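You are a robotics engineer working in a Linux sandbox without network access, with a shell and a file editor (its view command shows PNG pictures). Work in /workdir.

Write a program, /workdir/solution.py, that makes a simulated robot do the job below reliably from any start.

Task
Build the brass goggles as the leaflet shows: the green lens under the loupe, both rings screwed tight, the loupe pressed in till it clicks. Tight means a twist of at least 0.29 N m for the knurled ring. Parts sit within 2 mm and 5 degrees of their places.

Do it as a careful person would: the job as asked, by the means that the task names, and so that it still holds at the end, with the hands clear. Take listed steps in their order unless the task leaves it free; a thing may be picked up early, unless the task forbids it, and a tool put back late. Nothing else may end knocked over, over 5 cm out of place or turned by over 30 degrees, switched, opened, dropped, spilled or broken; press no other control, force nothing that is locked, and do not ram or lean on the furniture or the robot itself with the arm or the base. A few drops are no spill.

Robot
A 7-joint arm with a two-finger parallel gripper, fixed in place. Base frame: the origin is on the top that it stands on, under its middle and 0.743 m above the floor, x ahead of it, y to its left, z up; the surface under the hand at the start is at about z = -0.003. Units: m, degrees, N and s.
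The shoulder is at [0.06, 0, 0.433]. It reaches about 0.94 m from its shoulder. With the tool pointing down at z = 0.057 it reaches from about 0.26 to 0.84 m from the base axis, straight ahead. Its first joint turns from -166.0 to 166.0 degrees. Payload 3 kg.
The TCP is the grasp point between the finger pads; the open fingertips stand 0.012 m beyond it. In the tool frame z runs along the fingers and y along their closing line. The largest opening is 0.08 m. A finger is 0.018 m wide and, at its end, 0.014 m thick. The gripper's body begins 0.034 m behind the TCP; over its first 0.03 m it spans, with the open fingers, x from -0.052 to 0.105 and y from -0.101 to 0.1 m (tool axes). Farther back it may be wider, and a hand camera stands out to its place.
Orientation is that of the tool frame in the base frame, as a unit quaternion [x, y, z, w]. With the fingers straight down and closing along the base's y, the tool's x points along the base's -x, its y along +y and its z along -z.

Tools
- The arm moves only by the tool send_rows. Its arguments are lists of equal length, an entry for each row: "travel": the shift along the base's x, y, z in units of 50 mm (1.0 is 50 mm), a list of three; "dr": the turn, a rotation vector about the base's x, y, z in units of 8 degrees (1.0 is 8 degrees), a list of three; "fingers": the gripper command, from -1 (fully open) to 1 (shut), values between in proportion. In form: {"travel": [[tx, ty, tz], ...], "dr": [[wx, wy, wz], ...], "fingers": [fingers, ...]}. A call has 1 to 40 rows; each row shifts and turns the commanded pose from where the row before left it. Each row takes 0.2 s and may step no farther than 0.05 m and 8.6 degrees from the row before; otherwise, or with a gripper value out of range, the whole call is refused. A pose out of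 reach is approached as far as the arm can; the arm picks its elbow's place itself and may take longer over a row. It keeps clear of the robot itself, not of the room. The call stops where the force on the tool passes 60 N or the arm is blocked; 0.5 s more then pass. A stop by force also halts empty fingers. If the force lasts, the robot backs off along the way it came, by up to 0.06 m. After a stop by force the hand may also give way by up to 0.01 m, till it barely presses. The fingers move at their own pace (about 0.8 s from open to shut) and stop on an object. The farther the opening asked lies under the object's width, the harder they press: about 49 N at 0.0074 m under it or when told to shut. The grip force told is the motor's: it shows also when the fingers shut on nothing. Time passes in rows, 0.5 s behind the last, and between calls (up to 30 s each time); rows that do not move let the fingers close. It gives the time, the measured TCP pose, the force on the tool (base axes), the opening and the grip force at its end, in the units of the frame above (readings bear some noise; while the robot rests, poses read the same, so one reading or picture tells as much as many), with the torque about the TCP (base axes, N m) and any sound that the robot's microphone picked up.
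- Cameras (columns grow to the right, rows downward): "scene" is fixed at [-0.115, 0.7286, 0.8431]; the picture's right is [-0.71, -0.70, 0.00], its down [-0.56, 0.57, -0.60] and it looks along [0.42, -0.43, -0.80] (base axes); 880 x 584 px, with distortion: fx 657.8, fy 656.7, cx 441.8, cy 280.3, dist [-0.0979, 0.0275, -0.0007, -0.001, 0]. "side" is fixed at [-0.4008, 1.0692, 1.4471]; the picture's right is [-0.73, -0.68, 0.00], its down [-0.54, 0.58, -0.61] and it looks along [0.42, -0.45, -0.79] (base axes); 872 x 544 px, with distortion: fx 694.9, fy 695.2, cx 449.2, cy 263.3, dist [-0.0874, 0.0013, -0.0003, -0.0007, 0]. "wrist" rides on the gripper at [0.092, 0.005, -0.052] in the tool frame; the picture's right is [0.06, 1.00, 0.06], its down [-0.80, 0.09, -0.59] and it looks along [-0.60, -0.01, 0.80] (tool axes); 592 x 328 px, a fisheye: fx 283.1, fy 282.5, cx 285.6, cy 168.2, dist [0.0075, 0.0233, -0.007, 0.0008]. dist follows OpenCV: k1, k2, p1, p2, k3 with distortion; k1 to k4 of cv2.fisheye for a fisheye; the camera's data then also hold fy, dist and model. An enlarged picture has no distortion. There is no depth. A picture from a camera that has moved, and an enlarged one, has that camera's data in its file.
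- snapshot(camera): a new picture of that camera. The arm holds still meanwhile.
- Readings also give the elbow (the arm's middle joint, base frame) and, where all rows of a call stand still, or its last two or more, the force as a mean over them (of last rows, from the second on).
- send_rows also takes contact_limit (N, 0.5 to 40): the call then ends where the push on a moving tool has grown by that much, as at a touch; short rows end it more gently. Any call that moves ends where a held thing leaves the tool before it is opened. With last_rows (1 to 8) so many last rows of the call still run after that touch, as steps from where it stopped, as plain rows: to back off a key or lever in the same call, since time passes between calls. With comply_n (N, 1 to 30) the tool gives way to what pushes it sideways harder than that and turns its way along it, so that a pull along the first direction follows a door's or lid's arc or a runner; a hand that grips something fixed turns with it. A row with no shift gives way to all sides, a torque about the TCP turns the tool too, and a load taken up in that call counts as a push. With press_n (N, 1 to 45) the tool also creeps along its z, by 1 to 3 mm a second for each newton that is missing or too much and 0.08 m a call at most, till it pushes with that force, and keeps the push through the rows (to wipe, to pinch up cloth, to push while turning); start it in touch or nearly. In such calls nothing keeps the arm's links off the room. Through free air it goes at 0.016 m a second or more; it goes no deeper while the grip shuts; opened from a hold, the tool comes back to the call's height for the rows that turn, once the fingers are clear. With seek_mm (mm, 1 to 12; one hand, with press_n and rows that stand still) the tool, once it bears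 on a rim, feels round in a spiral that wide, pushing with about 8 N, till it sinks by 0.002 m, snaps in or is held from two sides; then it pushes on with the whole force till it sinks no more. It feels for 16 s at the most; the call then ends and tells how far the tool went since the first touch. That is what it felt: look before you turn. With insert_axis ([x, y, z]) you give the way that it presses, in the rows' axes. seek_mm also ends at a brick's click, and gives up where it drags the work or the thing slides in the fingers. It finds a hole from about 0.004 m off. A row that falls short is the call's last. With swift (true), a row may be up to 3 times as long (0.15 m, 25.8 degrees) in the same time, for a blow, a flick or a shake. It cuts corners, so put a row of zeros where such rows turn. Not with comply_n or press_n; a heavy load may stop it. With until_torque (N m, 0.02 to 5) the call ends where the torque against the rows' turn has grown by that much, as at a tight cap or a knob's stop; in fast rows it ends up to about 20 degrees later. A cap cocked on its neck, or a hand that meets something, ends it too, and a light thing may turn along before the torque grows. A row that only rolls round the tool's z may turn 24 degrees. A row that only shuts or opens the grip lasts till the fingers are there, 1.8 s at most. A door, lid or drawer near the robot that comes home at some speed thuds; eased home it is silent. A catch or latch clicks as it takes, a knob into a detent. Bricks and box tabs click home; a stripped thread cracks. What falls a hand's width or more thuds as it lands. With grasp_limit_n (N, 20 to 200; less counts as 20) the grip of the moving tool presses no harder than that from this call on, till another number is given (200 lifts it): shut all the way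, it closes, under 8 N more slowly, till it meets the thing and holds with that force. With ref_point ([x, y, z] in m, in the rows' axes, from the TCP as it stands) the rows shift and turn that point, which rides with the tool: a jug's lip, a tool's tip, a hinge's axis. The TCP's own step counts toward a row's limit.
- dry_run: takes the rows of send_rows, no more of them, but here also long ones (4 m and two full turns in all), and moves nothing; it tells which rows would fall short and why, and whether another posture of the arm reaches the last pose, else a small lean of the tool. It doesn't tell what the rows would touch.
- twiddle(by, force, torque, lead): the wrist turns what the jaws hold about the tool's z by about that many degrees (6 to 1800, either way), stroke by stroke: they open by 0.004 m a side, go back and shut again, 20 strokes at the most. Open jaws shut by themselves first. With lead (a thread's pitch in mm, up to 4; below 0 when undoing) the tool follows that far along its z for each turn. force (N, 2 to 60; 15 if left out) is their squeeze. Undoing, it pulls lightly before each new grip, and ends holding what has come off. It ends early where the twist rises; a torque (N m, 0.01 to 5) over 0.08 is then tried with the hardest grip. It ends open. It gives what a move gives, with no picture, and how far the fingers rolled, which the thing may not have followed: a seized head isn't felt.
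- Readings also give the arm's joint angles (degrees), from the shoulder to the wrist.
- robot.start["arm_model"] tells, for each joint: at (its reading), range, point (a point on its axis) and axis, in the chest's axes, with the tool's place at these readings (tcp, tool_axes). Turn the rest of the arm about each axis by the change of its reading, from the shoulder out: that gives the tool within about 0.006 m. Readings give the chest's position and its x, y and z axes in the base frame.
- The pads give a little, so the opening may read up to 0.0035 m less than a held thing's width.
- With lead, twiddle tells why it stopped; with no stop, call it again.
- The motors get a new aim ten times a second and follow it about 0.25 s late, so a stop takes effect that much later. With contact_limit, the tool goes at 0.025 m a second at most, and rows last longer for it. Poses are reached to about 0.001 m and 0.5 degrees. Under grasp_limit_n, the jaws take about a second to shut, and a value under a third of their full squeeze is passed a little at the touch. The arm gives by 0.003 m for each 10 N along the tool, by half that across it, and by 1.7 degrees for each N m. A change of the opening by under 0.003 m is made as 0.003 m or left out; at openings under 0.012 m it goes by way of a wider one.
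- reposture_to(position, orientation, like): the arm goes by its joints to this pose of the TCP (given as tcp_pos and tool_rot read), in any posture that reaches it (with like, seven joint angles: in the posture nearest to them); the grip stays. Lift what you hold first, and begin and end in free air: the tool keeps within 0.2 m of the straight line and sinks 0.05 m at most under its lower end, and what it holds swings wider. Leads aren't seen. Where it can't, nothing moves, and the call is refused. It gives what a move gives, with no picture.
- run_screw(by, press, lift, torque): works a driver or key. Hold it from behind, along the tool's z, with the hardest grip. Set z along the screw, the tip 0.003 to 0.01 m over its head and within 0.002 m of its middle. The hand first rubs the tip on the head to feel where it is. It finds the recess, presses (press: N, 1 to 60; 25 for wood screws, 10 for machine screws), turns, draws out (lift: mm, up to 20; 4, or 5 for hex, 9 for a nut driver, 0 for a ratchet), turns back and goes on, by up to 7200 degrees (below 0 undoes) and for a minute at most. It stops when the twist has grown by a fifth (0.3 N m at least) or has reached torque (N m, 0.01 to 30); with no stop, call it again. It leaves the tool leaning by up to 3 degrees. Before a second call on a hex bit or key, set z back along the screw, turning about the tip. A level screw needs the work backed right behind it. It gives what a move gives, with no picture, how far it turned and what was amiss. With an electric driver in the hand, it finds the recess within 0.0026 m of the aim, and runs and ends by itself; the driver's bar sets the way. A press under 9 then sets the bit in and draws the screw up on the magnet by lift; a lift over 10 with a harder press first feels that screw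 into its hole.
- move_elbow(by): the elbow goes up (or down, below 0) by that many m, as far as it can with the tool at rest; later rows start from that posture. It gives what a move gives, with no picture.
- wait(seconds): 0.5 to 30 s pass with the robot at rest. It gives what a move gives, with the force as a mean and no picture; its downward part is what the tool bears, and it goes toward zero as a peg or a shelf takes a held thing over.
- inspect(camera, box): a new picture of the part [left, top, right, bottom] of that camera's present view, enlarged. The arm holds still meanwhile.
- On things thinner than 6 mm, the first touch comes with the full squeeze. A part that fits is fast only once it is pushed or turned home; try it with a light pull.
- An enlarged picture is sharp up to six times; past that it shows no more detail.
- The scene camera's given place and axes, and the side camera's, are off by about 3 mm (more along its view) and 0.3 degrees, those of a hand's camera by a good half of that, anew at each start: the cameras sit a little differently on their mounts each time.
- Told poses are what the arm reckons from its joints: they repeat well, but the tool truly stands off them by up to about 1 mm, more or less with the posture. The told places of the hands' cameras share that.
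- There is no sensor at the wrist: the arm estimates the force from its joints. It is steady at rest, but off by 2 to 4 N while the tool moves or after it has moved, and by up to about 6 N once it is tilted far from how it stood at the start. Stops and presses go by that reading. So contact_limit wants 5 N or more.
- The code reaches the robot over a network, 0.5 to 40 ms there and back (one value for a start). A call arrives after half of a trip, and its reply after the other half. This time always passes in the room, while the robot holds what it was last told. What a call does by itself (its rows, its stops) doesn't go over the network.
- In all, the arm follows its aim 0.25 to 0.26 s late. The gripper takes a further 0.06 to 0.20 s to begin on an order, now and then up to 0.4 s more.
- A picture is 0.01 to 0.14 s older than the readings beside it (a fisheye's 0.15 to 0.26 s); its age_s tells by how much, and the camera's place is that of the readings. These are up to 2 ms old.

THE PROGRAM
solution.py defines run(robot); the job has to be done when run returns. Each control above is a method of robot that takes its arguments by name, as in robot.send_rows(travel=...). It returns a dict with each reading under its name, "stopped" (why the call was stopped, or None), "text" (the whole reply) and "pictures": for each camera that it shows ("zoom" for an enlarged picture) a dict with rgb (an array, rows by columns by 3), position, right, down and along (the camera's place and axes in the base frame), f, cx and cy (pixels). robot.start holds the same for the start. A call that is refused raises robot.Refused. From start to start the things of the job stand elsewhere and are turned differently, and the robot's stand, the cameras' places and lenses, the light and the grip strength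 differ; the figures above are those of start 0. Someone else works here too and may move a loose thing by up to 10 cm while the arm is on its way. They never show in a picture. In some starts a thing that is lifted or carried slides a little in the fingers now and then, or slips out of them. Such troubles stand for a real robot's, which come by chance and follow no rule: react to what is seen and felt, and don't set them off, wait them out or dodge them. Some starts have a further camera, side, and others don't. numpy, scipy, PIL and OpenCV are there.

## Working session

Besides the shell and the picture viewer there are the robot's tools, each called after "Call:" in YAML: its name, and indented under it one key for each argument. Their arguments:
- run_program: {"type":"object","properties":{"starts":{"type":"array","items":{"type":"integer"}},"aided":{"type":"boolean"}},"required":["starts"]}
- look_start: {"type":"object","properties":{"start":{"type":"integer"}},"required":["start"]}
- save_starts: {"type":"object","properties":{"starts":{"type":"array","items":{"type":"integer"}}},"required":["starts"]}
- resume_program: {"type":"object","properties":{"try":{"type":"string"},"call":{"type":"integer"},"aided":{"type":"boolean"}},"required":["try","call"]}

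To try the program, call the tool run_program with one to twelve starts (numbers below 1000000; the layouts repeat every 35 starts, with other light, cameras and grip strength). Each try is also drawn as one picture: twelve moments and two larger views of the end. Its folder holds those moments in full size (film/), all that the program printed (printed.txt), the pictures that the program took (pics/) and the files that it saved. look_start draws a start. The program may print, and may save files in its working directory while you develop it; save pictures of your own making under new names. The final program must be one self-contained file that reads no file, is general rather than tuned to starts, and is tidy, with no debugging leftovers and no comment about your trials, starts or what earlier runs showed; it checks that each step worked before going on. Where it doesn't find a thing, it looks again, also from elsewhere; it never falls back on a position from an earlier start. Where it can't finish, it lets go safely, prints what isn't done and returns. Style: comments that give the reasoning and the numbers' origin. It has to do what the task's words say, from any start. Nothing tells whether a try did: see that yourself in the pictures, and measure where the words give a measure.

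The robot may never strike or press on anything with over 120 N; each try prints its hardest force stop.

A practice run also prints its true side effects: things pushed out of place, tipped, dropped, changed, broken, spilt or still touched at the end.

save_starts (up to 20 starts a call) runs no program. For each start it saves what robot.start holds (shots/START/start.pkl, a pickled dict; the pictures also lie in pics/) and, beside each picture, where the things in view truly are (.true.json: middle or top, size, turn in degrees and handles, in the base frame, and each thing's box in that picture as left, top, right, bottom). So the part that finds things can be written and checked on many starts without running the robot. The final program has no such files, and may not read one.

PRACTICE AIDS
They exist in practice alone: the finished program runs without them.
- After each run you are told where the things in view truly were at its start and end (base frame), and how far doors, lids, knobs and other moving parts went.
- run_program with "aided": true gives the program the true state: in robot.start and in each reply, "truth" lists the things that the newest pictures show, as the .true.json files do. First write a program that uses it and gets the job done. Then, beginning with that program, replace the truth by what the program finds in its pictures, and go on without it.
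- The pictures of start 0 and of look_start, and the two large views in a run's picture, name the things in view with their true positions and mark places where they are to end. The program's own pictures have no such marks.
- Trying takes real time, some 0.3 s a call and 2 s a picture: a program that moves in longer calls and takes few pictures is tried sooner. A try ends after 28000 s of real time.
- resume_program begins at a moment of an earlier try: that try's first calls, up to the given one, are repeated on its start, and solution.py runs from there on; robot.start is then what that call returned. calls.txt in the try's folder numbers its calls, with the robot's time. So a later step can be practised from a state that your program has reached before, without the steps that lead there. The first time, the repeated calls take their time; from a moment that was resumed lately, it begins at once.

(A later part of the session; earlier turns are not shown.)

```bash
cd /workdir && cat src/p6_scout.py; cat dev/dbg.py dev/b.sh dev/v.sh
```

```text
# ---------------------------------------------------------------------------------------
# Finding things
# ---------------------------------------------------------------------------------------

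SHAPES = {"frame": FRAME, "stand": STAND, "green lens": GREEN_LENS, "red lens": RED_LENS,
          "first ring": RING, "second ring": RING, "first guard": GUARD, "second guard": GUARD,
          "loupe": LOUPE}
REACH = 0.92    # no part farther from the first axis could be taken
FOUND = 0.55    # a right fit finds some 0.8 of a thing's edges, a wrong one under 0.45


class Scout:
    """Looks for things with the hand camera and keeps their poses up to date."""

    def __init__(self, arm, camera, pilot):
        self.arm, self.camera, self.pilot, self.things = arm, camera, pilot, pilot.things
        self.last_seen = {}
        self.cloud = None       # points on the edges of the furniture
        self.bench = None       # the part of the bench that is known to bear things

    def photo(self):
        self.arm.rest()
        picture = self.arm.robot.snapshot(camera="wrist")["pictures"]["wrist"]
        return View(self.camera, self.camera.straightened(picture), self.arm.opening)

    def zoom(self, point, radius):
        self.arm.rest()
        box = self.camera.box(self.arm.tool, point, radius)
        picture = self.arm.robot.inspect(camera="wrist", box=box)["pictures"]["zoom"]
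        return View(self.camera, picture, self.arm.opening)

    def viewpoints(self, point, distance, count):
        """Stops at so many places, well apart, from which the camera has a point in sight. The
        line of sight is 30 degrees off the fingers' direction, where they hide nothing."""
        heading, lean, farther = grid(np.arange(0, 360, 15), (-20, -5, 10, 25), (1, 1.25, 1.6))
        focus = self.camera.mount[:3, 3] + np.outer(distance * farther, carried(turn(-30 * Y), Z))
        goals = pose(point) @ pointing_down(heading, lean) @ pose(-focus)
        sights = (goals @ self.camera.mount)[:, :3, 3] - point
        costs = (lean / 20) ** 2 + 6 * (farther - 1)
        for _ in range(count):
            index = self.pilot.reach(goals, costs)
            yield
            costs = costs + 10 * unease(angle_between(sights, sights[index]), 70)

    def close_views(self, point, radius, count):
        return [self.zoom(point, radius)
                for _ in self.viewpoints(point, max(0.145, 2.5 * radius), count)]

    def sweep(self):
        """Plain pictures of the whole bench from two arcs round the arm's first axis. The arcs
        lie above the leaflet (0.3 high) and short of the wall; the fixed camera, which is
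        aimed at the work, tells on which side of the robot the bench is."""
        scene, hub = self.arm.robot.start["pictures"]["scene"], self.pilot.hub
        sight = np.divide(scene["along"], -scene["along"][2])
        middle = bearing(scene["position"] + scene["position"][2] * sight - hub)
        bearings = middle + np.linspace(-65, 80, 9)
        here = bearing(self.arm.tool[:3, 3] - hub)
        if wrapped(here - bearings.mean()) > 0:
            bearings = bearings[::-1]
        views = []
        for azimuth, (radius, height, lean) in itertools.product(bearings, ((0.3, 0.37, 25),
                                                                           (0.42, 0.45, 10))):
            goal = (pose(hub) @ turn(azimuth * Z) @ pose((radius, 0, height))
                    @ pointing_down(180, lean))
            with contextlib.suppress(Setback):          # the robot's pole may be in the way
                self.pilot.reach(goal[None], 0)
                views.append(self.photo())
        return views

    def others(self, *names):
        return [thing for key, thing in self.things.items() if key not in names]

    def measure(self, name, views, guess, spread, tries=12):
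        """Notes a thing's exact pose if the views show it near the guess; tells if they do."""
        others = self.others(name, "jig")       # the jig's model is too coarse to hide anything
        if self.pilot.held:
            others.append(self.pilot.held.at(self.arm.tool @ self.pilot.held.pose))
        share, thing = fit(views, guess, spread, others, tries)
        if thing.shape in (GUARD, RING):        # upside down they look much the same
            share, thing = max((share, thing), fit(views, thing.flipped(), spread, others, 3),
                               key=lambda result: result[0])
        elif thing.shape in ROUND and thing.tilt > 90:     # a lens has two equal faces
            thing = thing.flipped()
        if share < FOUND or any(length(other.middle - thing.middle) < 8 * MM
                                for other in others if other.shape is thing.shape):
            return False
        if thing.shape is GUARD:
            places = thing.pose @ turn(np.outer(np.arange(-30, 30), Z))
            thing = thing.at(places[outline_scores(views, SPOKES, places, thing.size, MM).argmax()])
        self.things[name] = thing
        return True

    def guesses(self, name, views, plan, thorough=False):
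        shape = SHAPES[name]
        spread = freedom(2, 3, 10, 8) if thorough or shape is LOUPE else freedom(2, 1, 0, 3)
        guesses = search(views, plan, shape, self.things["frame"].size, spread, self.others(name),
                         12 if thorough or shape is LOUPE else 4, thorough)
        return [guess for guess in guesses if length(guess[1].middle - self.pilot.hub) < REACH][:5]

    def confirm(self, name, guess):
        """Looks closely at a guess, and notes the thing if it is there or lies anyhow near by."""
        try:
            views = self.close_views(guess.middle, 0.06, 3)
        except Setback:
            return False
        spread = freedom(3, 3, 8, 6)
        if self.measure(name, views, guess, spread, 4):
            return True
        plan = Plan(self.on_bench(guess.middle), 0.055)
        return any(self.measure(name, views, other, spread, 3)
                   for score, other in self.guesses(name, views, plan, True) if score > 0.3)

    def on_bench(self, point):
        return np.r_[point[:2], self.pilot.room.level]

    def lose(self, name, thing):
        self.things.pop(name, None)
        self.last_seen[name] = thing

    def where(self, name):
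        """A thing as last seen. One that is missing is sought round where it last was, and
        then all over the bench."""
        if name not in self.things:
            if not any(self.confirm(name, guess) for guess in self.seek(name)):
                raise Setback(f"the {name} is nowhere to be seen")
            self.map_room(self.cloud, self.pilot.room.level)
        return self.things[name]

    def look_again(self, name):
        """Where a thing that was just let go has come to lie."""
        if not self.confirm(name, self.things[name]):
            self.lose(name, self.things[name])
        return self.where(name)

    def seek(self, name):
        """Yields places at which a missing thing is worth a close look, the likeliest first."""
        if name in self.last_seen:
            last = self.last_seen[name]
            centre = self.on_bench(last.middle)
            views = [self.photo() for _ in self.viewpoints(centre, 0.3, 3)]
            guesses = self.guesses(name, views, ColourPlan(centre, 0.25, views))
            # The jig and the stand have the parts' own colours, so they are searched regardless.
            hideouts = [self.things["jig"].point(x, 0, 35) for x in (-95, -35, 35, 95)]
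            hideouts += [thing.point(0, 0, 30) for thing in self.others() if thing.shape is STAND]
            guesses += [(0.52 - 1.5 * length((point - centre)[:2]),
                         last.at(pose(point - last.middle) @ last.pose)) for point in hideouts]
            guesses.sort(key=lambda guess: -guess[0])
            yield from (guess for score, guess in guesses if score > 0.3)
        views = self.sweep()
        guesses = self.guesses(name, views, ColourPlan(self.on_bench(self.pilot.hub), REACH, views))
        yield from (guess for score, guess in guesses if score > 0.3)

    def map_room(self, cloud, level):
        """Maps the furniture. Points over the known things are left out, and so are the thinly
        strewn false points that gather round them."""
        known = np.vstack([self.pilot.hub] + [np.vstack([thing.middle, thing.points()])
                                              for thing in self.others()])
        away = cKDTree(known[:, :2]).query(cloud[:, :2])[0]
        company = cKDTree(cloud).query_ball_point(cloud, 0.02, return_length=True)
        self.cloud = cloud[(away > np.where(company < 12, 0.06, 0.012))
                           & (PLATE.distance(cloud) > 0.02)]
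        self.pilot.room = Room(self.pilot.hub, level, self.cloud)

    def gauge_frame(self, guess):
        """Measures the frame, and with it the kit's size, the bench's level and the camera's
        error; tells whether the guess was the frame."""
        pads, views = [], []
        # Only views from different distances tell the frame's size from the camera's tilt.
        for _ in itertools.chain(*(self.viewpoints(guess.middle, far, 3) for far in (0.34, 0.17))):
            views.append(self.zoom(guess.middle, 0.08))
            pads = pads or [self.zoom(carried(self.arm.tool, side * 0.045 * Y), 0.02)
                            for side in (-1, 1)]
        calibrate(self.camera, pads, [], guess)
        # Only the socket tells the frame's two ends apart.
        fits = [fit(views, guess.at(guess.pose @ turn(half * Z)), freedom(3, 4, 0, 1.5, 0.015))
                for half in (0, 180)]
        share, frame = calibrate(self.camera, pads, views, max(fits, key=lambda one: one[0])[1])
        self.things.update(frame=frame, jig=Thing(JIG, frame.pose, frame.size))
        return share > 0.45

    def take_stock(self):
        """Maps the bench and finds the frame, the loupe's stand and the parts."""
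        views = self.sweep()
        plan = ColourPlan(self.pilot.hub - 3 * MM * Z, REACH, views)
        guesses = search(views, plan, FRAME, 1, freedom(3, 4, 0, 3, 0.04))
        if not guesses:
            raise Setback("the goggle frame is nowhere to be seen")
        self.map_room(edge_cloud(views), guesses[0][1].pose[2, 3])
        if not any(self.gauge_frame(guess) for _, guess in guesses):
            raise Setback("the goggle frame is nowhere to be seen")
        # With the camera's error known, the same pictures give a truer map.
        level = self.things["frame"].pose[2, 3]
        plan = ColourPlan(self.pilot.hub + level * Z, REACH, views)
        for name in list(SHAPES)[1:]:
            for score, guess in self.guesses(name, views, plan):
                if guess.shape in ROUND and guess.tilt < 5 and score > 0.7:
                    self.things[name] = guess
                if name in self.things or self.confirm(name, guess):
                    break
        self.map_room(edge_cloud(views), level)
        self.bench = Delaunay(np.vstack([self.pilot.hub, *map(Thing.points, self.others())])[:, :2])

    def clear_spots(self):
        """Some spots on the bench with nothing near, at an easy distance; and their costs."""
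        steps = np.arange(-REACH, REACH, 0.03)
        spots = self.on_bench(self.pilot.hub) + np.column_stack(grid(steps, steps, 0))
        spots = spots[self.bench.find_simplex(spots[:, :2]) >= 0]
        gaps = np.min([self.pilot.room.marks.query(spots[:, :2])[0]]
                      + [thing.distance(spots) for thing in self.others()], 0)
        costs = 15 * unease(gaps, 0.12) + ((length(spots - self.pilot.hub) - 0.48) / 0.15) ** 2
        best = costs.argsort()[:12]
        return spots[best], costs[best]

# ---- development only -------------------------------------------------------------
import sys, pickle, time, traceback, os
np.set_printoptions(suppress=True,precision=1,linewidth=220)
class DBG: out=None; fits=[]; n=0; rec=[]; t0=time.time(); calls=0; weigh=None; pilot=None; cam=None
def log(*a):
    if DBG.out: print('%4d %3d'%(time.time()-DBG.t0,DBG.calls),*a,file=DBG.out,flush=True)
def _draw(view,things,others=()):
    im=view.rgb[:,:,::-1].astype(np.uint8).copy()
    for t in things:
        for u in visible_edges(view,t,others)[2]: cv2.circle(im,(int(u[0]*16),int(u[1]*16)),14,(255,255,0),-1,cv2.LINE_AA,4)
    return im
def tstr(t): return '%s %s tilt%.1f yaw%.1f'%(t.shape.name,t.pose[:3,3]/MM,angle_between(t.pose[:3,2],Z),bearing(t.pose[:3,0]))
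_fit=fit
def fit(views,guess,spread,others=(),*a,**k):
    share,t=_fit(views,guess,spread,others,*a,**k); DBG.n+=1; DBG.best=max(getattr(DBG,'best',0),share)
    log('FIT#%d %.2f'%(DBG.n,share),tstr(t),'d',(t.middle-guess.middle)/MM,'r',turn_between(guess.pose,t.pose),'s%.3f'%t.size)
    for i,v in enumerate(views): cv2.imwrite('f%03d_%d.jpg'%(DBG.n,i),_draw(v,[t],others),[1,85])
    return share,t
_meas=Scout.measure
def _m(self,name,*a,**k):
    DBG.best=0; r=_meas(self,name,*a,**k); log('MEAS',bool(r),'%.2f'%DBG.best,name); return r
Scout.measure=_m
_cal=calibrate
def calibrate(camera,*a):
    share,t=_cal(camera,*a); log('CAL %.2f'%share,tstr(t),'s%.4f'%t.size,camera.error[:3,3]/MM,10*turn_between(pose(),camera.error)); return share,t
_search=search
def search(views,plan,shape,*a,**k):
    G=_search(views,plan,shape,*a,**k); log('SEARCH',shape.name,' '.join('%.2f%s'%(s,(g.middle/MM).astype(int)) for s,g in G[:4]))
    t=getattr(plan,'tint',None)
    if t is not None: cv2.imwrite('plan%d.jpg'%DBG.calls,(np.exp(np.dstack([-t[...,1],0*t[...,0],t[...,0]]))*110).clip(0,255).astype(np.uint8))
    return G
_room=Room.__init__
def _r(self,hub,level,cloud,*a):
    _room(self,hub,level,cloud,*a); im=cv2.applyColorMap((np.sqrt(self.heights.clip(0)/.35)*255).clip(0,255).astype(np.uint8),cv2.COLORMAP_TURBO)
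    for t in (DBG.pilot.things.values() if DBG.pilot else ()):
        ij=((carried(t.pose,t.shape.edges[:,:3]*t.scale)-self.corner)/self.CELL).round().astype(int); im[ij[:,0],ij[:,1]]=255
    cv2.imwrite('room.png',im); pickle.dump((hub,level,cloud),open('room.pkl','wb')); log('ROOM',len(cloud))
Room.__init__=_r
_weigh=Pilot.weigh
def _w(self,goals,*a,**k):
    DBG.pilot=self; DBG.weigh=(goals,*a); t=time.time(); r=_weigh(self,goals,*a,**k); c=r[0]; i=c.argmin()
    if len(goals)>1: log('weigh %d ok %d best %.1f tilt %.0f q'%(len(goals),np.isfinite(c).sum(),c[i],angle_between(goals[i,:3,2],-Z)),r[1][i].astype(int),'%.1fs'%(time.time()-t))
    return r
Pilot.weigh=_w
def _state():
    p=DBG.pilot; f=lambda t:t and (t.shape.name,t.pose,t.size)
    return dict(things={k:f(t) for k,t in p.things.items()},held=f(p.held),posture=p.arm.posture,opening=p.arm.opening,err=DBG.cam.error,weigh=DBG.weigh)
def _sb(self,*a):
    Exception.__init__(self,*a)
    if DBG.pilot and DBG.pilot.things: log('SETBACK',*a); pickle.dump(_state(),open('sb%d.pkl'%DBG.calls,'wb'))
def _wrapstep(n):
    g=getattr(Builder,n)
    def f(self,*a):
        DBG.cam=self.scout.camera; DBG.pilot=self.pilot; log('STEP',n,*a); pickle.dump(_state(),open('st%d.pkl'%DBG.calls,'wb')); return g(self,*a)
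    setattr(Builder,n,f)
for _n in('survey','mount','screw_on','stand_loupe','fit_loupe','withdraw','lay_out'): _wrapstep(_n)
_lies=Builder.lies_at
def _l(self,name,seat,within):
    r=_lies(self,name,seat,within); off=self.things['frame'].local(self.things[name].pose[:3,3])-seat
    if length(off)<15: log('AT',name,r,off,'tilt%.1f'%angle_between(self.things[name].pose[:3,2],Z))
    return r
Builder.lies_at=_l
Setback.__init__=_sb
_ti=Builder.tighten
def _t(self,*a):
    r=_ti(self,*a); log('TWIST %.2f'%r); return r
Builder.tighten=_t
class Proxy:
    def __init__(s,r): s.r=r; s.start=r.start; s.Refused=r.Refused
    def __getattr__(s,name):
        def f(**k):
            try: r=getattr(s.r,name)(**k)
            except s.Refused as e: log('REFUSED',name,e); pickle.dump((name,k,str(e)),DBG.rec); raise
            DBG.calls+=1; pickle.dump((name,k,dict(r,pictures={a:dict(p,rgb=cv2.imencode('.png',p['rgb'])[1]) for a,p in (r.get('pictures') or {}).items()})),DBG.rec); DBG.rec.flush()
            if name in('send_rows','twiddle','reposture_to') and (name!='reposture_to' or r['stopped'] or DBG.pilot.held):
                extra={a:b for a,b in r.items() if a not in('text','pictures','truth','tcp_pos','tool_rot','force','wrist_torque','gripper_width','finger_force','joint angles','elbow','chest position','chest axes','time_s','mean force') and b is not None and not a.startswith(('joints al','stopped in'))}
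                log(name[:4],'t%.0f'%r['time_s'],('%s r%.0f'%(np.sum(k['travel'],0)*50,np.sum(k['dr'],0)[2]*8)) if 'travel' in k else '',{a:b for a,b in k.items() if np.isscalar(b)} or '','p',np.array(r['tcp_pos'])/MM,'F',r['force'],'Tz',r['wrist_torque'][2],'w%.1f/%.0f'%(r['gripper_width']/MM,r['finger_force']),str(extra).replace('the force on the tool changed by as much as was asked','TOUCH').split('; the commanded')[0][:150] if extra else '')
            return r
        return f
_run=run
def run(robot):
    DBG.out=open('out.txt','w'); DBG.rec=open('rec.pkl','wb'); pickle.dump(dict(start=robot.start,rec=[]),DBG.rec)
    try: _run(Proxy(robot))
    except Exception: log(traceback.format_exc()); print('CRASH')
    log('END rss',__import__('resource').getrusage(0).ru_maxrss//1024,'cpu %d'%time.process_time())
#!/bin/bash
cd /workdir; cat src/p*.py "$@" dev/dbg.py > solution.py; python3 -c "import solution"
#!/bin/bash
# v.sh RUN START A B [grep -v pattern]
awk "\$2>=$3 && \$2<=$4" /workdir/runs/$1_start$2/out.txt | awk '!/weigh/ || /ok 0/' | grep -vE "MEAS True|repo|${5:-ZZZ}" | cut -c6- | sed -E "s/\{'contact_limit': 7\}/CL/; s/\{'stopped': .stopped in (row [0-9]+):/\1/; s/ s[01]\.[0-9]+$//; s/send t[0-9]+//; s/\[0\. 0\. 0\.\] r0/jaws/; s/ Tz -?0\.[01][0-9]?//; s/ best inf.*//" | tr -s ' ' | cut -c1-150
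```

```bash
cd /workdir && cat src/p3_vision.py
```

```text
# ---------------------------------------------------------------------------------------
# Seeing
# ---------------------------------------------------------------------------------------

RANDOM = np.random.default_rng(0)


def camera_pose(picture):
    axes = np.transpose([picture["right"], picture["down"], picture["along"]])
    return pose(picture["position"], Rotation.from_matrix(axes).as_matrix())


def sample(image, pixels, outside=0):
    """The image's values at (column, row) positions."""
    flat = pixels.astype(np.float32).clip(-9, 9999).reshape(-1, 2)
    table = np.pad(flat, ((0, 1024 - len(flat) % 1024), (0, 0))).reshape(-1, 1024, 2)
    values = cv2.remap(image, table, None, cv2.INTER_LINEAR, borderValue=(outside,) * 3)
    values = values.reshape((-1,) + image.shape[2:])[:len(flat)].astype(np.float32)
    return values.reshape(pixels.shape[:-1] + image.shape[2:])


def cells_from(mask):
    """Each cell's distance from the nearest one that is set."""
    return cv2.distanceTransform((~mask).astype(np.uint8), cv2.DIST_L2, cv2.DIST_MASK_PRECISE)


class Camera:
    """The hand camera: its fisheye lens, its told place on the tool, and that place's error."""

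    def __init__(self, picture, tool):
        self.lens = picture
        self.size = np.array(picture["rgb"].shape[1::-1])
        self.mount = inverse(tool) @ camera_pose(picture)
        self.error = pose()
        self.hand = hand_balls(self.mount[:3, 3])

    def pixels(self, rays):
        """Where rays, given in the camera's frame, show in a plain picture."""
        lens = self.lens
        angle = np.arctan2(length(rays[..., :2]), rays[..., 2])
        angle = angle * np.polyval(np.r_[lens["dist"][::-1], 1], angle ** 2)
        return (unit(rays[..., :2]) * angle[..., None] * (lens["f"], lens["fy"])
                + (lens["cx"], lens["cy"]))

    def straightened(self, picture):
        """A plain picture as a pinhole camera would have taken it."""
        half = (self.size * (0.75, 0.8)).astype(int)
        columns, rows = np.meshgrid(np.arange(-half[0], half[0]), np.arange(-half[1], half[1]))
        source = self.pixels(np.dstack([columns, rows, np.full(rows.shape, picture["f"])]))
        rgb = cv2.remap(picture["rgb"], source.astype(np.float32), None, cv2.INTER_CUBIC,
                        borderMode=cv2.BORDER_REPLICATE)
        covered = ((source > 1) & (source < self.size - 2)).all(-1)
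        return dict(picture, rgb=rgb, cx=half[0], cy=half[1], covered=covered)

    def box(self, tool, point, radius):
        """The part of the plain picture that shows a ball."""
        centre = carried(inverse(tool @ self.mount), point)
        around = unit(np.column_stack(grid(*[(-1, 0, 1)] * 3)).astype(float))
        pixels = self.pixels(centre + radius * around)
        low = np.clip(pixels.min(0), 0, self.size - 40)
        return np.r_[low, np.clip(pixels.max(0), low + 40, self.size)].astype(int).tolist()


class View:
    """A pinhole picture of the hand camera, with the hand itself masked out."""
    SMOOTHING = 0.8     # pixels, against the grain

    def __init__(self, camera, picture, opening):
        self.camera, self.told, self.opening = camera, camera_pose(picture), opening
        self.tool = self.told @ inverse(camera.mount)
        self.focal, self.centre = picture["f"], np.array([picture["cx"], picture["cy"]])
        self.rgb = cv2.GaussianBlur(picture["rgb"], (0, 0), self.SMOOTHING)
        self.valid = picture.get("covered", np.ones(self.rgb.shape[:2])).astype(np.uint8)
        hand = np.vstack([finger_balls(opening), camera.hand[camera.hand[:, 2] > -45 * MM]])
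        centres = carried(self.tool, hand[:, :3])
        depths = carried(inverse(self.pose), centres)[:, 2]
        for pixel, radius in zip(self.project(centres), (hand[:, 3] + MM) * self.focal / depths):
            cv2.circle(self.valid, tuple(int(value) for value in pixel), int(radius) + 1, 0, -1)
        self.fields, self.from_known = {}, np.inf

    def without(self, things):
        """A copy in which these things' edges don't count, so that no other can borrow them."""
        view, drawn = copy.copy(self), np.zeros_like(self.valid)
        for thing in things:
            _, _, pixels, normals = visible_edges(self, thing, ())
            along = normals[:, ::-1] * (1, -1) * 2 * MM * self.pixels_per_metre(thing.middle)
            dashes = np.stack([pixels - along, pixels + along], 1).round().astype(np.int32)
            cv2.polylines(drawn, list(dashes), False, 1)
        view.fields, view.from_known = {}, cells_from(drawn > 0).clip(0, 255).astype(np.uint8)
        return view

    @property
    def pose(self):
        return self.told @ self.camera.error

    def project(self, points):
        lens = pose(rotation=np.column_stack([self.focal * X, self.focal * Y, (*self.centre, 1)]))
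        local = carried(lens @ inverse(self.pose), points)
        depth = np.maximum(local[..., 2], MM)
        return np.stack([local[..., 0] / depth, local[..., 1] / depth], -1)

    def rays(self, pixels):
        flat = (pixels - self.centre) / self.focal
        return unit(np.c_[flat, np.ones(len(flat))]) @ self.pose[:3, :3].T

    def pixels_per_metre(self, point):
        return self.focal / max(carried(inverse(self.pose), point)[2], 0.03)

    def sees(self, points):
        return sample(self.valid, self.project(points)) > 0.99

    def on_surface(self, points, directions, radii):
        """Edge samples with the rods' flanks moved to where this view has them."""
        sideways = unit(np.cross(directions, points - self.pose[:3, 3]))
        return points + radii[..., None] * sideways

    def edges_at(self, pixels, blur):
        """Each pixel's edge as a vector at twice the edge's angle, so that light-to-dark and
        dark-to-light agree. Its length nears 1 for any clear edge, however strong."""
        blur = max(round(blur), self.SMOOTHING + 0.01)
        if blur not in self.fields:
            image = cv2.GaussianBlur(np.sqrt(self.rgb, dtype=np.float32), (0, 0),
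                                     np.sqrt(blur ** 2 - self.SMOOTHING ** 2))
            down, right = np.gradient(np.moveaxis(image, -1, 0).copy(), axis=(1, 2))
            field = np.dstack([(down ** 2 - right ** 2).sum(0), -2 * (down * right).sum(0)])
            faint = (0.35 / (blur + 0.7)) ** 2           # a step of about 10 grey levels
            counted = self.valid * (self.from_known > 1.5 * blur + 1)
            field *= (counted / (length(field) + faint))[..., None]
            self.fields[blur] = (128.5 + 127 * field).astype(np.uint8)      # bytes save memory
        return (sample(self.fields[blur], pixels, outside=128) - 128) / 127


def outline_scores(views, outline, places, size, slack):
    """How well an outline lies on edges of the views at each pose: 1 at best, about 0 by
    chance. An edge within `slack` of the outline still counts."""
    scores, batches = [], len(places) * len(outline) // 20000 + 1
    scales = np.broadcast_to(size * MM, len(places))[:, None]
    for batch, scale in zip(np.array_split(places, batches), np.array_split(scales, batches)):
        points = carried(batch, outline[:, :3] * scale[..., None])
        directions = carried(pose(rotation=batch[:, :3, :3]), outline[:, 3:6])
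        middles = points.mean(1)
        total, seen = np.zeros((2, len(batch)))
        for view in views:
            shown = view.sees(middles)
            if not shown.any():
                continue
            along = directions[shown]
            surface = view.on_surface(points[shown], along, outline[:, 6] * scale[shown])
            pixels = view.project(surface)
            x, y = np.moveaxis(unit(view.project(surface + MM * along) - pixels), -1, 0)
            blur = 0.6 * slack * view.pixels_per_metre(middles[shown].mean(0))
            field = view.edges_at(pixels, blur)
            total[shown] += (field[..., 0] * (x * x - y * y) + field[..., 1] * 2 * x * y).mean(1)
            seen[shown] += sample(view.valid, pixels).mean(1)
        scores.append(total / np.maximum(seen, min(len(views), 3) * 0.8))
    return np.concatenate(scores)


def nudged(thing, changes):
    """The thing's pose shifted along, and turned about, base axes through its middle."""
    middle = thing.middle
    return pose(middle + changes[..., :3]) @ turn(changes[..., 3:6]) @ pose(-middle) @ thing.pose


def freedom(across=0.0, up=0.0, tilt=0.0, spin=0.0, size=0.0):
    """How far a guess may be off: mm across and up, degrees of tilt and spin, share of size."""
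    return np.array([across * MM, across * MM, up * MM, tilt, tilt, spin, size])


def polish(views, thing, outline, spread, slack):
    """Improves a rough guess by random trials that narrow down; gives (score, thing)."""
    for narrowing in 0.65 ** np.arange(6):
        changes = RANDOM.normal(size=(300, 7)) * spread * narrowing
        changes[0] = 0
        places, sizes = nudged(thing, changes), thing.size * (1 + changes[:, 6])
        scores = outline_scores(views, outline, places, sizes, slack * max(narrowing, 0.3))
        thing = Thing(thing.shape, places[scores.argmax()], sizes[scores.argmax()])
    return scores.max(), thing


def visible_edges(view, thing, others):
    """Which of a thing's edge samples this view shows; their points, pixels and normals."""
    edges = thing.shape.edges
    directions = edges[:, 3:6] @ thing.pose[:3, :3].T
    points = view.on_surface(carried(thing.pose, edges[:, :3] * thing.scale), directions,
                             edges[:, 6] * thing.scale)
    steps = np.r_[0, 0.3, 0.6, 1:12, 12:70:2] * MM
    paths = points[:, None] + steps[:, None] * unit(view.pose[:3, 3] - points)[:, None]
    shown = np.ones(len(points), bool) if thing.shape is PAD else view.sees(points)
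    for blocker in (thing, *others):
        shown[shown] = blocker.distance(paths[shown]).min(1) > -0.08 * MM
    points, pixels = points[shown], view.project(points[shown])
    along = unit(view.project(points + MM * directions[shown]) - pixels)
    return shown, points, pixels, along[:, ::-1] * (1, -1)


class Match:
    """For each visible edge point of a thing, the nearest clear edge in a view."""

    def __init__(self, view, thing, others, slack):
        _, points, pixels, self.normals = visible_edges(view, thing, others)
        self.view, self.local = view, thing.local(points)
        self.zoom = view.pixels_per_metre(thing.middle)
        window = max(slack * self.zoom, 2.5)
        offsets = np.arange(-window - 1.5, window + 1.6, 0.5)
        across = pixels[:, None] + offsets[:, None] * self.normals[:, None]
        along = (self.normals[:, ::-1] * (1, -1))[:, None]
        profile = np.mean([sample(view.rgb, across + k * along) for k in (-1.5, 0, 1.5)], 0)
        step = length(profile[:, 4:] - profile[:, :-4])
        peak = (step[:, 1:-1] >= step[:, 2:]) & (step[:, 1:-1] >= step[:, :-2])
        contrast = step[:, 1:-1] / (profile[:, 3:-3].mean(-1) + 20)
        clear = peak * contrast ** 2 / (contrast ** 2 + 0.06 ** 2)
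        best = (clear * np.exp(-(offsets[3:-3] / window) ** 2)).argmax(1)
        self.targets = pixels + offsets[3:-3][best, None] * self.normals
        self.weights = clear[np.arange(len(best)), best]

    def misses(self, thing):
        """How far off its matched edge each point of the thing lies."""
        pixels = self.view.project(carried(thing.pose, self.local * thing.scale))
        return ((pixels - self.targets) * self.normals).sum(1) / self.zoom


def settle(pairs_for, spread, slack, others=(), given=None):
    """Finds the changes at which the (view, thing) pairs of pairs_for(changes) lie on their
    edges: robust least squares, in a window that narrows from `slack` to a third of a mm.
    Edges are matched anew in each round, unless matches are `given`. Gives the changes and
    the share of edge points that found an edge."""
    free = np.diag(spread)[spread > 0]
    amounts = np.zeros(len(free))
    for window in np.r_[np.geomspace(slack, 0.35 * MM, 7), 0.35 * MM]:
        matches = given or [Match(*pair, others, window) for pair in pairs_for(amounts @ free)]
        clear = np.concatenate([match.weights for match in matches])

        def misses(trial):
            pairs = zip(matches, pairs_for(trial @ free))
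            return np.concatenate([match.misses(thing) for match, (_, thing) in pairs])

        noise = max(window / 4, 0.1 * MM)
        now = misses(amounts)
        slopes = np.array([misses(amounts + step) - now for step in np.eye(len(free)) / 100]) * 100
        change = np.zeros(len(free))
        for _ in range(4):
            # Neighbouring points err alike, so that about ten of them count as one.
            weights = clear / (noise ** 2 + (now + change @ slopes) ** 2) / 10
            change = -np.linalg.solve(slopes * weights @ slopes.T + np.eye(len(free)),
                                      slopes * weights @ now + amounts)
        amounts = amounts + change
    found = (clear > 0.4) & (np.abs(misses(amounts)) < 0.25 * MM)
    return amounts @ free, found.sum() / max(len(found), 40)


def changed(thing, changes):
    return Thing(thing.shape, nudged(thing, changes), thing.size * (1 + changes[6]))


def with_strays(spread, views):
    """The arm's told poses stray by up to 1 mm with its posture, so that each of several views
    gets a shift of its own, behind the thing's seven changes."""
    return np.r_[spread, np.full(3 * len(views), 0.5 * MM * (len(views) > 1))]


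def as_seen(views, thing, changes):
    thing = changed(thing, changes)
    return [(view, thing.at(pose(stray) @ thing.pose))
            for view, stray in zip(views, changes[7:].reshape(-1, 3))]


def fit(views, guess, spread, others=(), tries=12):
    """Lays a thing exactly on its edges; gives (share of edges found, thing). Edges that lie
    close together trap the fit, so it begins afresh until most of them are found."""
    others = [other for other in others if other.distance(guess.middle) < 0.07]
    shown = np.any([visible_edges(view, guess, others)[0] for view in views], 0)
    if shown.sum() < 20:
        return 0, guess
    outline = guess.shape.edges[shown][::shown.sum() // 120 + 1]
    best_share, best, start = 0, guess, guess
    for attempt in range(tries):
        changes, share = settle(lambda trial: as_seen(views, start, trial),
                                with_strays(spread, views), 1.2 * MM, others)
        if share > best_share:
            best_share, best = share, changed(start, changes)
        if best_share > 0.9 - 0.02 * attempt:
            break
        if attempt % 2:
            start = changed(best, RANDOM.normal(size=7) * np.minimum(spread, freedom(1, 1, 2, 2)))
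        else:
            start = polish(views, guess, outline, spread, np.clip(spread[0], MM, 3 * MM))[1]
    return best_share, best


def calibrate(camera, pad_views, frame_views, frame):
    """Finds the camera's error on its bracket together with the frame's pose and size. The
    pads, whose place on the tool is known, fix its shift; the frame's views fix its turn."""
    pads = [(view, Thing(PAD, view.tool @ pose(side * (view.opening / 2 + PAD_HALF * MM) * Y), 1))
            for view, side in zip(pad_views, (-1, 1))]
    # Each view is fitted by itself first, which tells surely which edge is which.
    frames = [(view, fit([view], frame, freedom(1.5, 1.5, 0.2, 0.3))[1]) for view in frame_views]
    matches = [Match(*pair, (), 0.35 * MM) for pair in pads + frames] if frames else None

    def pairs_for(trial):
        camera.error = pose(trial[-6:-3]) @ turn(trial[-3:])
        return pads + as_seen(frame_views, frame, trial)

    # The stated error is a good half of 3 mm (more along the view) and of 0.3 degrees.
    spread = np.r_[with_strays(freedom(3, 3, 0, 2, 0.03), frame_views),
                   1.7 * MM, 1.7 * MM, 3 * MM, 0.17, 0.17, 0.17]
    changes, share = settle(pairs_for, spread, 5 * MM, given=matches)
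    pairs_for(changes)
    return share, changed(frame, changes)


def ranged_edges(view, neighbours, pixels):
    """Points in space for a view's edge pixels: each is tried, with the colours to both its
    sides, at every distance along its ray against the neighbouring views."""
    angle = np.radians(bearing(view.edges_at(pixels, 1))) / 2
    trio = [pixels + k * np.c_[-np.sin(angle), np.cos(angle)] for k in (-2, 0, 2)]
    rays = np.stack([view.rays(each) for each in trio], 1)
    own = np.log(np.stack([sample(view.rgb, each) for each in trio], 1)[:, None] + 20)
    own -= own.mean((2, 3), keepdims=True)
    eye = view.pose[:3, 3]
    farthest = np.minimum((eye[2] + 0.04) / -rays[:, 1, 2], 1.2)
    ranges = 1 / np.linspace(1 / 0.2, 1 / farthest, 150).T
    points = eye + ranges[..., None, None] * rays[:, None]
    tolerance = 0.3 * np.abs(own[:, :, 0] - own[:, :, 2]).mean(-1) + 0.01
    votes = np.zeros(ranges.shape)
    for other in neighbours:
        there = other.project(points)
        seen = np.log(sample(other.rgb, there) + 20)
        unlike = np.abs(seen - seen.mean((2, 3), keepdims=True) - own).mean((2, 3))
        votes += (1 - unlike / tolerance).clip(0) * sample(other.valid, there[:, :, 1])
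    return points[np.arange(len(points)), votes.argmax(1), 1][votes.max(1) > 0.9]


def edge_cloud(views):
    """Points on the edges of whatever stands on the bench; a point is kept if three views
    come to it, each by itself."""
    eyes, clouds = np.array([view.pose[:3, 3] for view in views]), []
    for view, eye in zip(views, eyes):
        rows, columns = np.nonzero(cv2.Canny(view.rgb, 25, 50)
                                   * cv2.erode(view.valid, np.ones((9, 9))))
        pixels = np.c_[columns, rows][::len(rows) // 3000 + 1].astype(float)
        pixels = pixels[view.rays(pixels)[:, 2] < -0.25]
        neighbours = [views[index] for index in length(eyes - eye).argsort()[1:6]]
        clouds.append(np.vstack([np.zeros((0, 3))]
                                + [ranged_edges(view, neighbours, pixels[first:first + 100])
                                   for first in range(0, len(pixels), 100)]))
    points = np.vstack(clouds)
    near = 0.012 * cKDTree(eyes).query(points)[0]
    return points[sum(cKDTree(cloud).query(points, distance_upper_bound=near.max())[0] < near
                      for cloud in clouds) >= 3]


# Hue is the bearing of (log R/G, log G/B) taken against the bench: red is near 10, copper 35,
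# brass 70 and green 145, and the boards range from pink to olive. The third figure is the
# least length of that vector; the lenses' is near 1, the copper guards' under 0.6.
COLOURS = {RED_LENS: (-25, 35, 0.62), GREEN_LENS: (115, 175, 0.3), GUARD: (10, 58, 0.12),
           RING: (52, 100, 0.15), LOUPE: (45, 100, 0.12), FRAME: (-10, 105, 0.12),
           STAND: (-10, 105, 0.12)}


class Plan:
    """A square of the bench, divided into cells, in which to search."""
    CELL = 2 * MM

    def __init__(self, centre, radius):
        self.steps = np.arange(0, 2 * radius, self.CELL)
        self.corner = centre - (radius, radius, 0)

    def points(self, rows, columns, heights=0):
        return self.corner + np.stack(np.meshgrid(self.steps[rows], self.steps[columns], heights,
                                                  indexing="ij"), -1)

    def lookup(self, cells, points):
        return sample(cells, (points - self.corner)[..., 1::-1] / self.CELL)

    def relief(self, things):
        """How high the things stand over each cell."""
        heights = np.zeros((len(self.steps),) * 2, np.float32)
        layers = np.arange(1, 60, 2) * MM
        for thing in things:
            rows, columns = (np.flatnonzero(np.abs(self.steps - at) < thing.extent)
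                             for at in (thing.middle - self.corner)[:2])
            tops = ((thing.distance(self.points(rows, columns, layers)) < 0) * layers).max(-1)
            heights[np.ix_(rows, columns)] = np.maximum(heights[np.ix_(rows, columns)], tops)
        return heights

    def patches(self, shape, known):
        """The cells that a shape may cover."""
        return np.ones((len(self.steps),) * 2, bool)


class ColourPlan(Plan):
    """A plan with the bench's colours as from straight above, merged from several views."""

    def __init__(self, centre, radius, views):
        super().__init__(centre, radius)
        every = np.arange(len(self.steps))
        strips = [self.merged(views, self.points(rows, every, 8 * MM)[:, :, 0])
                  for rows in np.array_split(every, 30)]
        tint, count = (np.concatenate(each) for each in zip(*strips))
        # What most views show is mostly grey bench, which gives the light's and the camera's cast.
        cast = np.median(tint[count > 0.7 * count.max()], 0)
        self.tint = np.where(count[..., None] > 0, tint - cast, 0)

    @staticmethod
    def merged(views, points):
        """The median tint at each point, and how many views look down on it."""
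        layers = []
        for view in views:
            colour = np.log(sample(view.rgb, view.project(points)) + 10)
            shown = view.sees(points) & (unit(points - view.pose[:3, 3])[..., 2] < -0.55)
            layers.append(np.where(shown[..., None], -np.diff(colour), np.inf))
        layers = np.sort(layers, 0)
        count = np.isfinite(layers[..., 0]).sum(0)
        middles = np.stack([(count - 1).clip(0) // 2, count // 2])[..., None]
        return np.take_along_axis(layers, middles, 0).mean(0), count

    def patches(self, shape, known):
        """The cells in or beside patches of the shape's colour that no known thing accounts
        for; only the long loupe comes to lie across low things."""
        first_hue, last_hue, strength = COLOURS[shape]
        hue = bearing(self.tint)
        mask = (length(self.tint) > strength) & (hue > first_hue) & (hue < last_hue)
        taken = self.relief([each for each in known if shape is not LOUPE or each.shape is JIG])
        # Patches over 13 cm across are boxes or floor; the widest thing sought measures 9 cm.
        core = cells_from(~mask) * self.CELL > 0.065
        mask &= (cells_from(core) * self.CELL > 0.065) & (cells_from(taken > 0) > 4)
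        return cells_from(mask) <= 2


def resting_turns(shape, thorough):
    """The orientations in which a shape may lie, and which of them need a prop."""
    if shape is LOUPE:
        tilts = (0, 60, 75, 90, 103, 120) if thorough else (75, 90, 103)
        spins = np.outer((-1, 1), (52, LOUPE_ROLL, 100, 125) if thorough else LOUPE_ROLL)
        heading, tilt, spin = grid(np.arange(0, 360, 12), tilts, spins)
        propped = (tilt != 90) | (np.abs(spin) != LOUPE_ROLL)
    elif shape in ROUND:
        tilts = (15, 30, 45, 65, 90) if thorough else 90
        heading, tilt, spin = (np.r_[0, each] for each in grid(np.arange(0, 360, 18), tilts, 0))
        propped = tilt % 90 > 0
    else:
        heading, tilt, spin = grid(np.arange(0, 360, 7.5), 0, 0)
        propped = tilt > 0
    return turn(np.outer(heading, Z)) @ turn(np.outer(tilt, -Y)) @ turn(np.outer(spin, Z)), propped


def resting_poses(plan, shape, size, known, step, thorough):
    """Yields, tile by tile, the poses at which a shape would lie within its patches of the
    plan, on the bench or on the known things."""
    turns, propped = resting_turns(shape, thorough)
    turns = turns @ pose(-shape.middle * size * MM * Z)
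    outline = carried(turns, shape.outline[::3, :3] * size * MM)
    body = carried(turns, shape.edges[:, :3] * size * MM)
    bare = -body[..., 2].min(1) if shape is LOUPE or shape in ROUND else -turns[:, 2, 3]
    body = body[:, ::body.shape[1] // 24]
    patches, relief = plan.patches(shape, known), plan.relief(known)
    # Between two steps a thing may just catch on a narrow top, or just miss it.
    bounds = [blur(relief, np.ones((4, 4))) for blur in (cv2.erode, cv2.dilate)]
    cells = np.argwhere(cells_from(patches) <= (12 if shape in ROUND else 2))
    cells = cells[(cells % round(step / plan.CELL) == 0).all(1)]
    tiles = cells * plan.CELL // min(0.1, step * np.sqrt(10000 / len(turns))) @ (1, 1000)
    for tile in np.unique(tiles):
        spots = plan.corner + cells[tiles == tile] @ (X, Y) * plan.CELL
        inside = plan.lookup(patches.view(np.uint8), spots[:, None, None] + outline).mean(-1)
        spot, way = np.nonzero(inside > 0.7)
        under = [plan.lookup(bound, spots[spot, None] + body[way]) for bound in bounds]
        low, high = (np.maximum((each - body[way, :, 2]).max(1), bare[way]) for each in under)
        heights = low[:, None] + np.arange(0, 0.04, step)
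        possible = (under[1].max(1) > 0) | ~propped[way]
        index, layer = np.nonzero(possible[:, None] & (heights < high[:, None] + step / 2))
        if len(index):
            yield pose(spots[spot[index]] + np.outer(heights[index, layer], Z)) @ turns[way[index]]


def nearest_views(views, point):
    around = point + 0.02 * np.array([X, -X, Y, -Y])
    return sorted(views, key=lambda view: length(view.pose[:3, 3] - point)
                  - view.sees(around).mean())[:4]


def search(views, plan, shape, size, spread, known=(), count=4, thorough=False):
    """Guesses where a shape lies, as (score, thing), the best first."""
    step = (6 if shape in (FRAME, STAND) else 4) * MM
    slack, finds = 0.8 * step, [(np.zeros((0, 4, 4)), [])]
    views = [view.without(known) for view in views]
    for places in resting_poses(plan, shape, size, known, step, thorough):
        near = nearest_views(views, places[:, :3, 3].mean(0))
        hasty = outline_scores(near[:2], shape.outline[::2], places, size, slack)
        places = places[hasty.argsort()[-200:]]
        finds.append((places, outline_scores(near, shape.outline, places, size, slack)))
    places, scores = (np.concatenate(each) for each in zip(*finds))
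    middles = carried(places, [shape.middle * size * MM * Z])[:, 0]
    guesses = []
    while len(guesses) < count and scores.max(initial=0) > 0.1:
        best = scores.argmax()
        guesses.append(polish(nearest_views(views, middles[best]), Thing(shape, places[best], size),
                              shape.outline, spread, slack))
        alike = np.flatnonzero(length(middles - middles[best]) < (0.008 if thorough else 0.03))
        if shape not in ROUND:
            alike = alike[length(turn_between(places[alike], places[best])) < 60]
        scores[alike] = 0
    return sorted(guesses, key=lambda guess: -guess[0])
```

```bash
cd /workdir && python3 dev/sum.py 017; cat dev/sum.py
```

```text
017_start108 OK 1577s miss2 low [0.57, 0.61] [@115 noroom] thud@117(-0.6) LAY@204 T0.69 T0.82 [@474 part slipped out of the fingers] rss260 cpu262
017_start109 OK 1568s miss3 low [0.65, 0.75] @186 second guard [-1.2 -0. -1.5] tilt0.3 T0.09 T0.87 @292 first ring [ 0.7 1.3 -1.6] tilt1.0 T0.79 snap@465(0.3) rss271 cpu257
017_start110 OK 1853s miss2 low [0.74, 0.74] [@179 second guard has shifted] [@183 noroom] LAY@183 LAY@212 LAY@239 LAY@271 [@279 part slipped out of the fingers] T0.66 T0.83 [@462 noroom] LAY@462 LAY@494 ... LAY@579 snap@663(1.8) rss296 cpu388
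017_start111 OK 1589s miss0 low [0.57, 0.77] T0.96 T0.90 [@335 noroom] LAY@335 snap@428(1.6) @435 loupe [2.4 0.1 1. ] tilt0.7 rss279 cpu267
017_start113 OK 1550s miss0 low [0.55, 0.72] T0.60 @279 second ring [ 0.6 -0. -1.6] tilt0.3 T0.73 [@330 noroom] LAY@330 [@434 loupe does not go into its seat] [@482 part slipped out of the fingers] snap@564(21.6) rss263 cpu273
017_start114 OK 1188s miss0 low [0.6, 0.76] T0.77 T0.82 snap@413(29.8) rss268 cpu217
017_start115 OK 1603s miss0 low [0.6, 0.65] T0.65 [@317 part slipped out of the fingers] T0.65 snap@448(18.3) @455 loupe [-0.7 -1. -1.6] tilt0.7 rss271 cpu262
017_start121 Stopped because the hand cannot get at the second guard. Not 877s miss0 low [0.74, 0.77] [@152 part slipped out of the fingers] @177 red lens [-5. 0.4 4.7] tilt41.7 [@243 noroom] LAY@243 [@243 hand cannot get at the second guard] [@246 noroom] LAY@246 [@246 hand cannot get at the second guard] [@249 noroom] LAY@249 [@249 hand cannot get at the second guard] [@252 noroom] LAY@252 [@252 hand cannot get at the second guard] rss299 cpu239
017_start136 OK 1610s miss1 low [0.57, 0.72] [@105 green lens is no longer where it was] T1.00 T0.68 snap@469(-0.9) rss283 cpu285
017_start137 OK 1558s miss0 low [0.69, 0.75] T0.82 [@266 noroom] LAY@266 T0.72 snap@434(9.1) @441 loupe [1.2 0.3 0.5] tilt0.4 rss294 cpu277
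import sys,glob,re
for d in sorted(sum([glob.glob(f'/workdir/runs/{r}*') for r in sys.argv[1:]],[]),key=lambda d:int(d.split('start')[1])):
    L=open(d+'/out.txt').read().split('\n'); o=[]; prev=''; bad=0; last=None; good=[]
    for l in L:
        w=l.split()
        if len(w)<3: continue
        if w[2]=='SETBACK':
            s=' '.join(w[4:])[:60].replace('fingers met something on their way to the','met').replace('hand finds no room there','noroom')
            if s!=last: o.append('[@%s %s]'%(w[1],s))
            last=s
        if w[2]=='MEAS':
            if w[3]=='True': good.append(float(w[4]))
            else: bad+=1
        if w[2]=='AT' and 'False' in l: o.append('@%s %s'%(w[1],' '.join(w[3:]).replace('False ','')))
        if w[2]=='TWIST': o.append('T'+w[3])
        if w[2]=='END': o.append('rss%s cpu%s'%(w[4],w[6]))
        if w[2:4]==['STEP','lay_out']: o.append('LAY@'+w[1])
        if w[2]=='DROP': o.append('DROP@'+w[1])
        if 'heard' in l: o.append(re.search(r"heard': '([^']*)",l)[1]+'@%s(%s)'%(w[1],prev))
        m=re.search(r'F \[.*?, .*?, (\S+)\]',l)
        if m: prev=m[1]
        if 'Traceback' in l: o.append('CRASH '+L[-4][:100])
    print(d.split('/')[-1],open(d+'/printed.txt').read().strip()[:60].replace('The goggles are built.','OK'),'%ss'%[l for l in L if re.match(r' *\d+ +\d+ ',l)][-1].split()[0],'miss%d'%bad,'low',sorted(good)[:2],*(o if len(o)<16 else o[:12]+['...']+o[-3:]))
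```

```bash
cd /workdir && dev/v.sh 017 108 105 125 jaws; echo ......; dev/v.sh 017 108 440 620 jaws | grep -v FIT | tail -70
```

```text
107 FIT#17 0.84 red lens [265.3 206.1 -8.9] tilt0.3 yaw-1.4 d [0.2 1.4 2. ] r [-0.2 0.3 0. ]
108 jaws p [265.1 204.4 74.5] F [-0.1, -1.6, -0.3] w45.0/0 
109 [ 0.2 1.4 -54.9] r-0 CL p [265.3 206.7 19.7] F [1.5, -0.1, -0.6] w45.0/0 
110 [ 0. 0. -8.1] r0 CL p [265.3 206.2 11. ] F [1.0, -0.5, 0.8] w45.0/0 
111 jaws {'grasp_limit_n': 35} p [265.3 206.3 11. ] F [0.9, -0.4, 0.8] w34.3/31 
112 [ 0.2 0.1 40. ] r0 p [265.1 206.5 51.2] F [1.6, -0.6, -0.8] w34.3/31 
114 FIT#18 0.76 red lens [265. 207. 32.4] tilt1.3 yaw-1.3 d [0. 0.6 1.6] r [-0.7 0.6 0. ]
115 SETBACK the hand finds no room there
116 SETBACK the hand finds no room there
117 jaws p [264.3 206.1 109.9] F [0.6, -1.0, -0.4] w44.5/0 {'heard': 'thud'}
118 jaws p [264.3 206.1 109.8] F [0.7, -0.8, -0.6] w80.1/0 
118 STEP mount red lens 1
......
440 AT second ring True [-0.3 -1.1 -0.7] tilt1.4
440 STEP fit_loupe
450 SEARCH loupe 0.46[100 340 -5] 0.30[103 354 -3] 0.29[ 99 333 -1] 0.25[117 360 -4]
459 ROOM 13115
459 STEP stand_loupe
459 weigh 13 ok 0
459 weigh 13 ok 0
466 jaws p [133.7 391.9 51.5] F [2.7, -0.5, -0.9] w55.6/0 
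467 [-32.5 -27.6 -38.5] r0 CL p [100.7 364.1 12.8] F [1.6, -0.7, -1.6] w55.6/0 
468 [-4.6 -3.9 -5.4] r0 CL p [ 96.4 360.5 7.8] F [1.9, 0.0, 0.2] Tz -0.2 w55.6/0 
469 jaws {'grasp_limit_n': 200} p [ 96.3 360.5 7.7] F [1.7, -0.1, 0.3] Tz -0.2 w45.8/31 
470 [ 0. 0. 40.] r0 p [ 96.4 360. 47.7] F [0.7, -0.3, -0.5] w45.8/31 
474 SETBACK the part slipped out of the fingers
476 jaws p [168.1 318.1 103.8] F [1.4, -0.3, -0.6] w9.9/0 
477 jaws p [168.1 318.1 103.8] F [1.5, -0.3, -0.6] w79.6/0 
477 STEP fit_loupe
486 SEARCH loupe 0.45[137 393 -1] 0.32[121 390 -3] 0.24[139 393 -2] 0.21[111 394 -3]
495 ROOM 13115
495 STEP stand_loupe
495 weigh 13 ok 0
503 jaws p [ 85.1 361.4 51.8] F [1.7, -1.3, -0.7] Tz 0.35 w55.6/0 
504 [ 28.2 32. -39. ] r-0 CL p [113.1 393.4 12.6] F [1.4, -1.7, -0.9] Tz 0.36 w55.6/0 
505 [ 4. 4.5 -5.4] r0 CL p [117.2 398.4 7.4] F [1.3, -1.1, -0.7] Tz 0.25 w55.6/0 
506 jaws {'grasp_limit_n': 200} p [117.2 398.4 7.3] F [1.3, -1.2, -0.5] Tz 0.25 w45.5/31 
507 [ 0. 0. 40.] r0 p [117.7 398.6 47.4] F [0.9, -2.6, -1.3] Tz 0.35 w45.5/31 
523 [ -0.3 0.2 -19. ] r0 CL p [345. 214.6 58.6] F [1.6, 0.6, 0.8] w45.2/31 
524 [ 0. 0. -13.9] r0 CL p [344.7 213.7 46. ] F [1.0, -4.1, 3.5] w45.2/30 
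525 jaws p [344.7 213.7 46. ] F [1.9, -0.6, 0.5] w55.4/0 
526 [ 0. 0. 50.] r0 p [344.9 214.3 95. ] F [2.2, 0.4, -0.3] w55.4/0 
527 jaws p [345.1 214.4 95.1] F [2.2, 0.4, -0.2] w80.1/0 
542 jaws p [350.1 196.1 117.4] F [1.2, 0.8, -1.0] w20.3/0 
543 [ 0.1 0.8 -56.7] r-0 CL p [350.3 197.1 60.4] F [1.4, -1.5, 0.9] w20.3/0 
544 [ 0. 0. -8.1] r0 CL p [350.2 196.8 52.6] F [1.1, -0.8, 0.5] w20.3/0 
545 jaws {'grasp_limit_n': 200} p [350.2 196.9 52.6] F [1.1, -0.7, 0.7] w11.2/31 
546 [-0.3 -0.1 40. ] r0 p [349. 197.4 92.2] F [0.7, -1.0, 0.0] w11.2/31 
553 MEAS False 0.47 frame
556 [ 0. 0.1 -18.9] r0 CL p [299.2 431.1 69.6] F [1.9, -1.3, -0.4] w11.2/30 
557 [ 0. 0. -13.9] r0 CL p [299. 431.1 56.9] F [1.6, 0.6, 0.2] w11.2/31 row 9 TOUCH
558 [-0.1 0.1 -0.7] r0 p [299.3 430.9 57. ] F [1.5, 0.1, 0.1] w11.2/31 
559 [-0.1 0.1 -0.7] r0 p [299.1 431.1 56.9] F [1.9, -2.2, 3.1] w11.2/31 
560 [ 0.3 -0.2 1.4] r0 p [299.1 431. 57. ] F [1.8, 0.3, 0.2] w11.2/31 
561 [ 0. -0.1 0.1] r-0 p [299.1 431. 57. ] F [1.9, 0.4, 0.0] w11.2/31 
562 jaws p [299.2 431. 56.9] F [1.3, -0.8, -0.5] w21.3/0 
563 [ 0. 0. 50.] r0 p [298.8 431.1 106.6] F [1.4, -1.4, -0.5] w21.3/0 
564 jaws p [298.8 431.1 106.6] F [1.5, -1.3, -0.3] w79.8/0 
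567 MEAS False 0.00 frame
567 AT loupe True [-0.1 -0.7 0.1] tilt0.3
567 STEP withdraw
568 END rss 260 cpu 262
```

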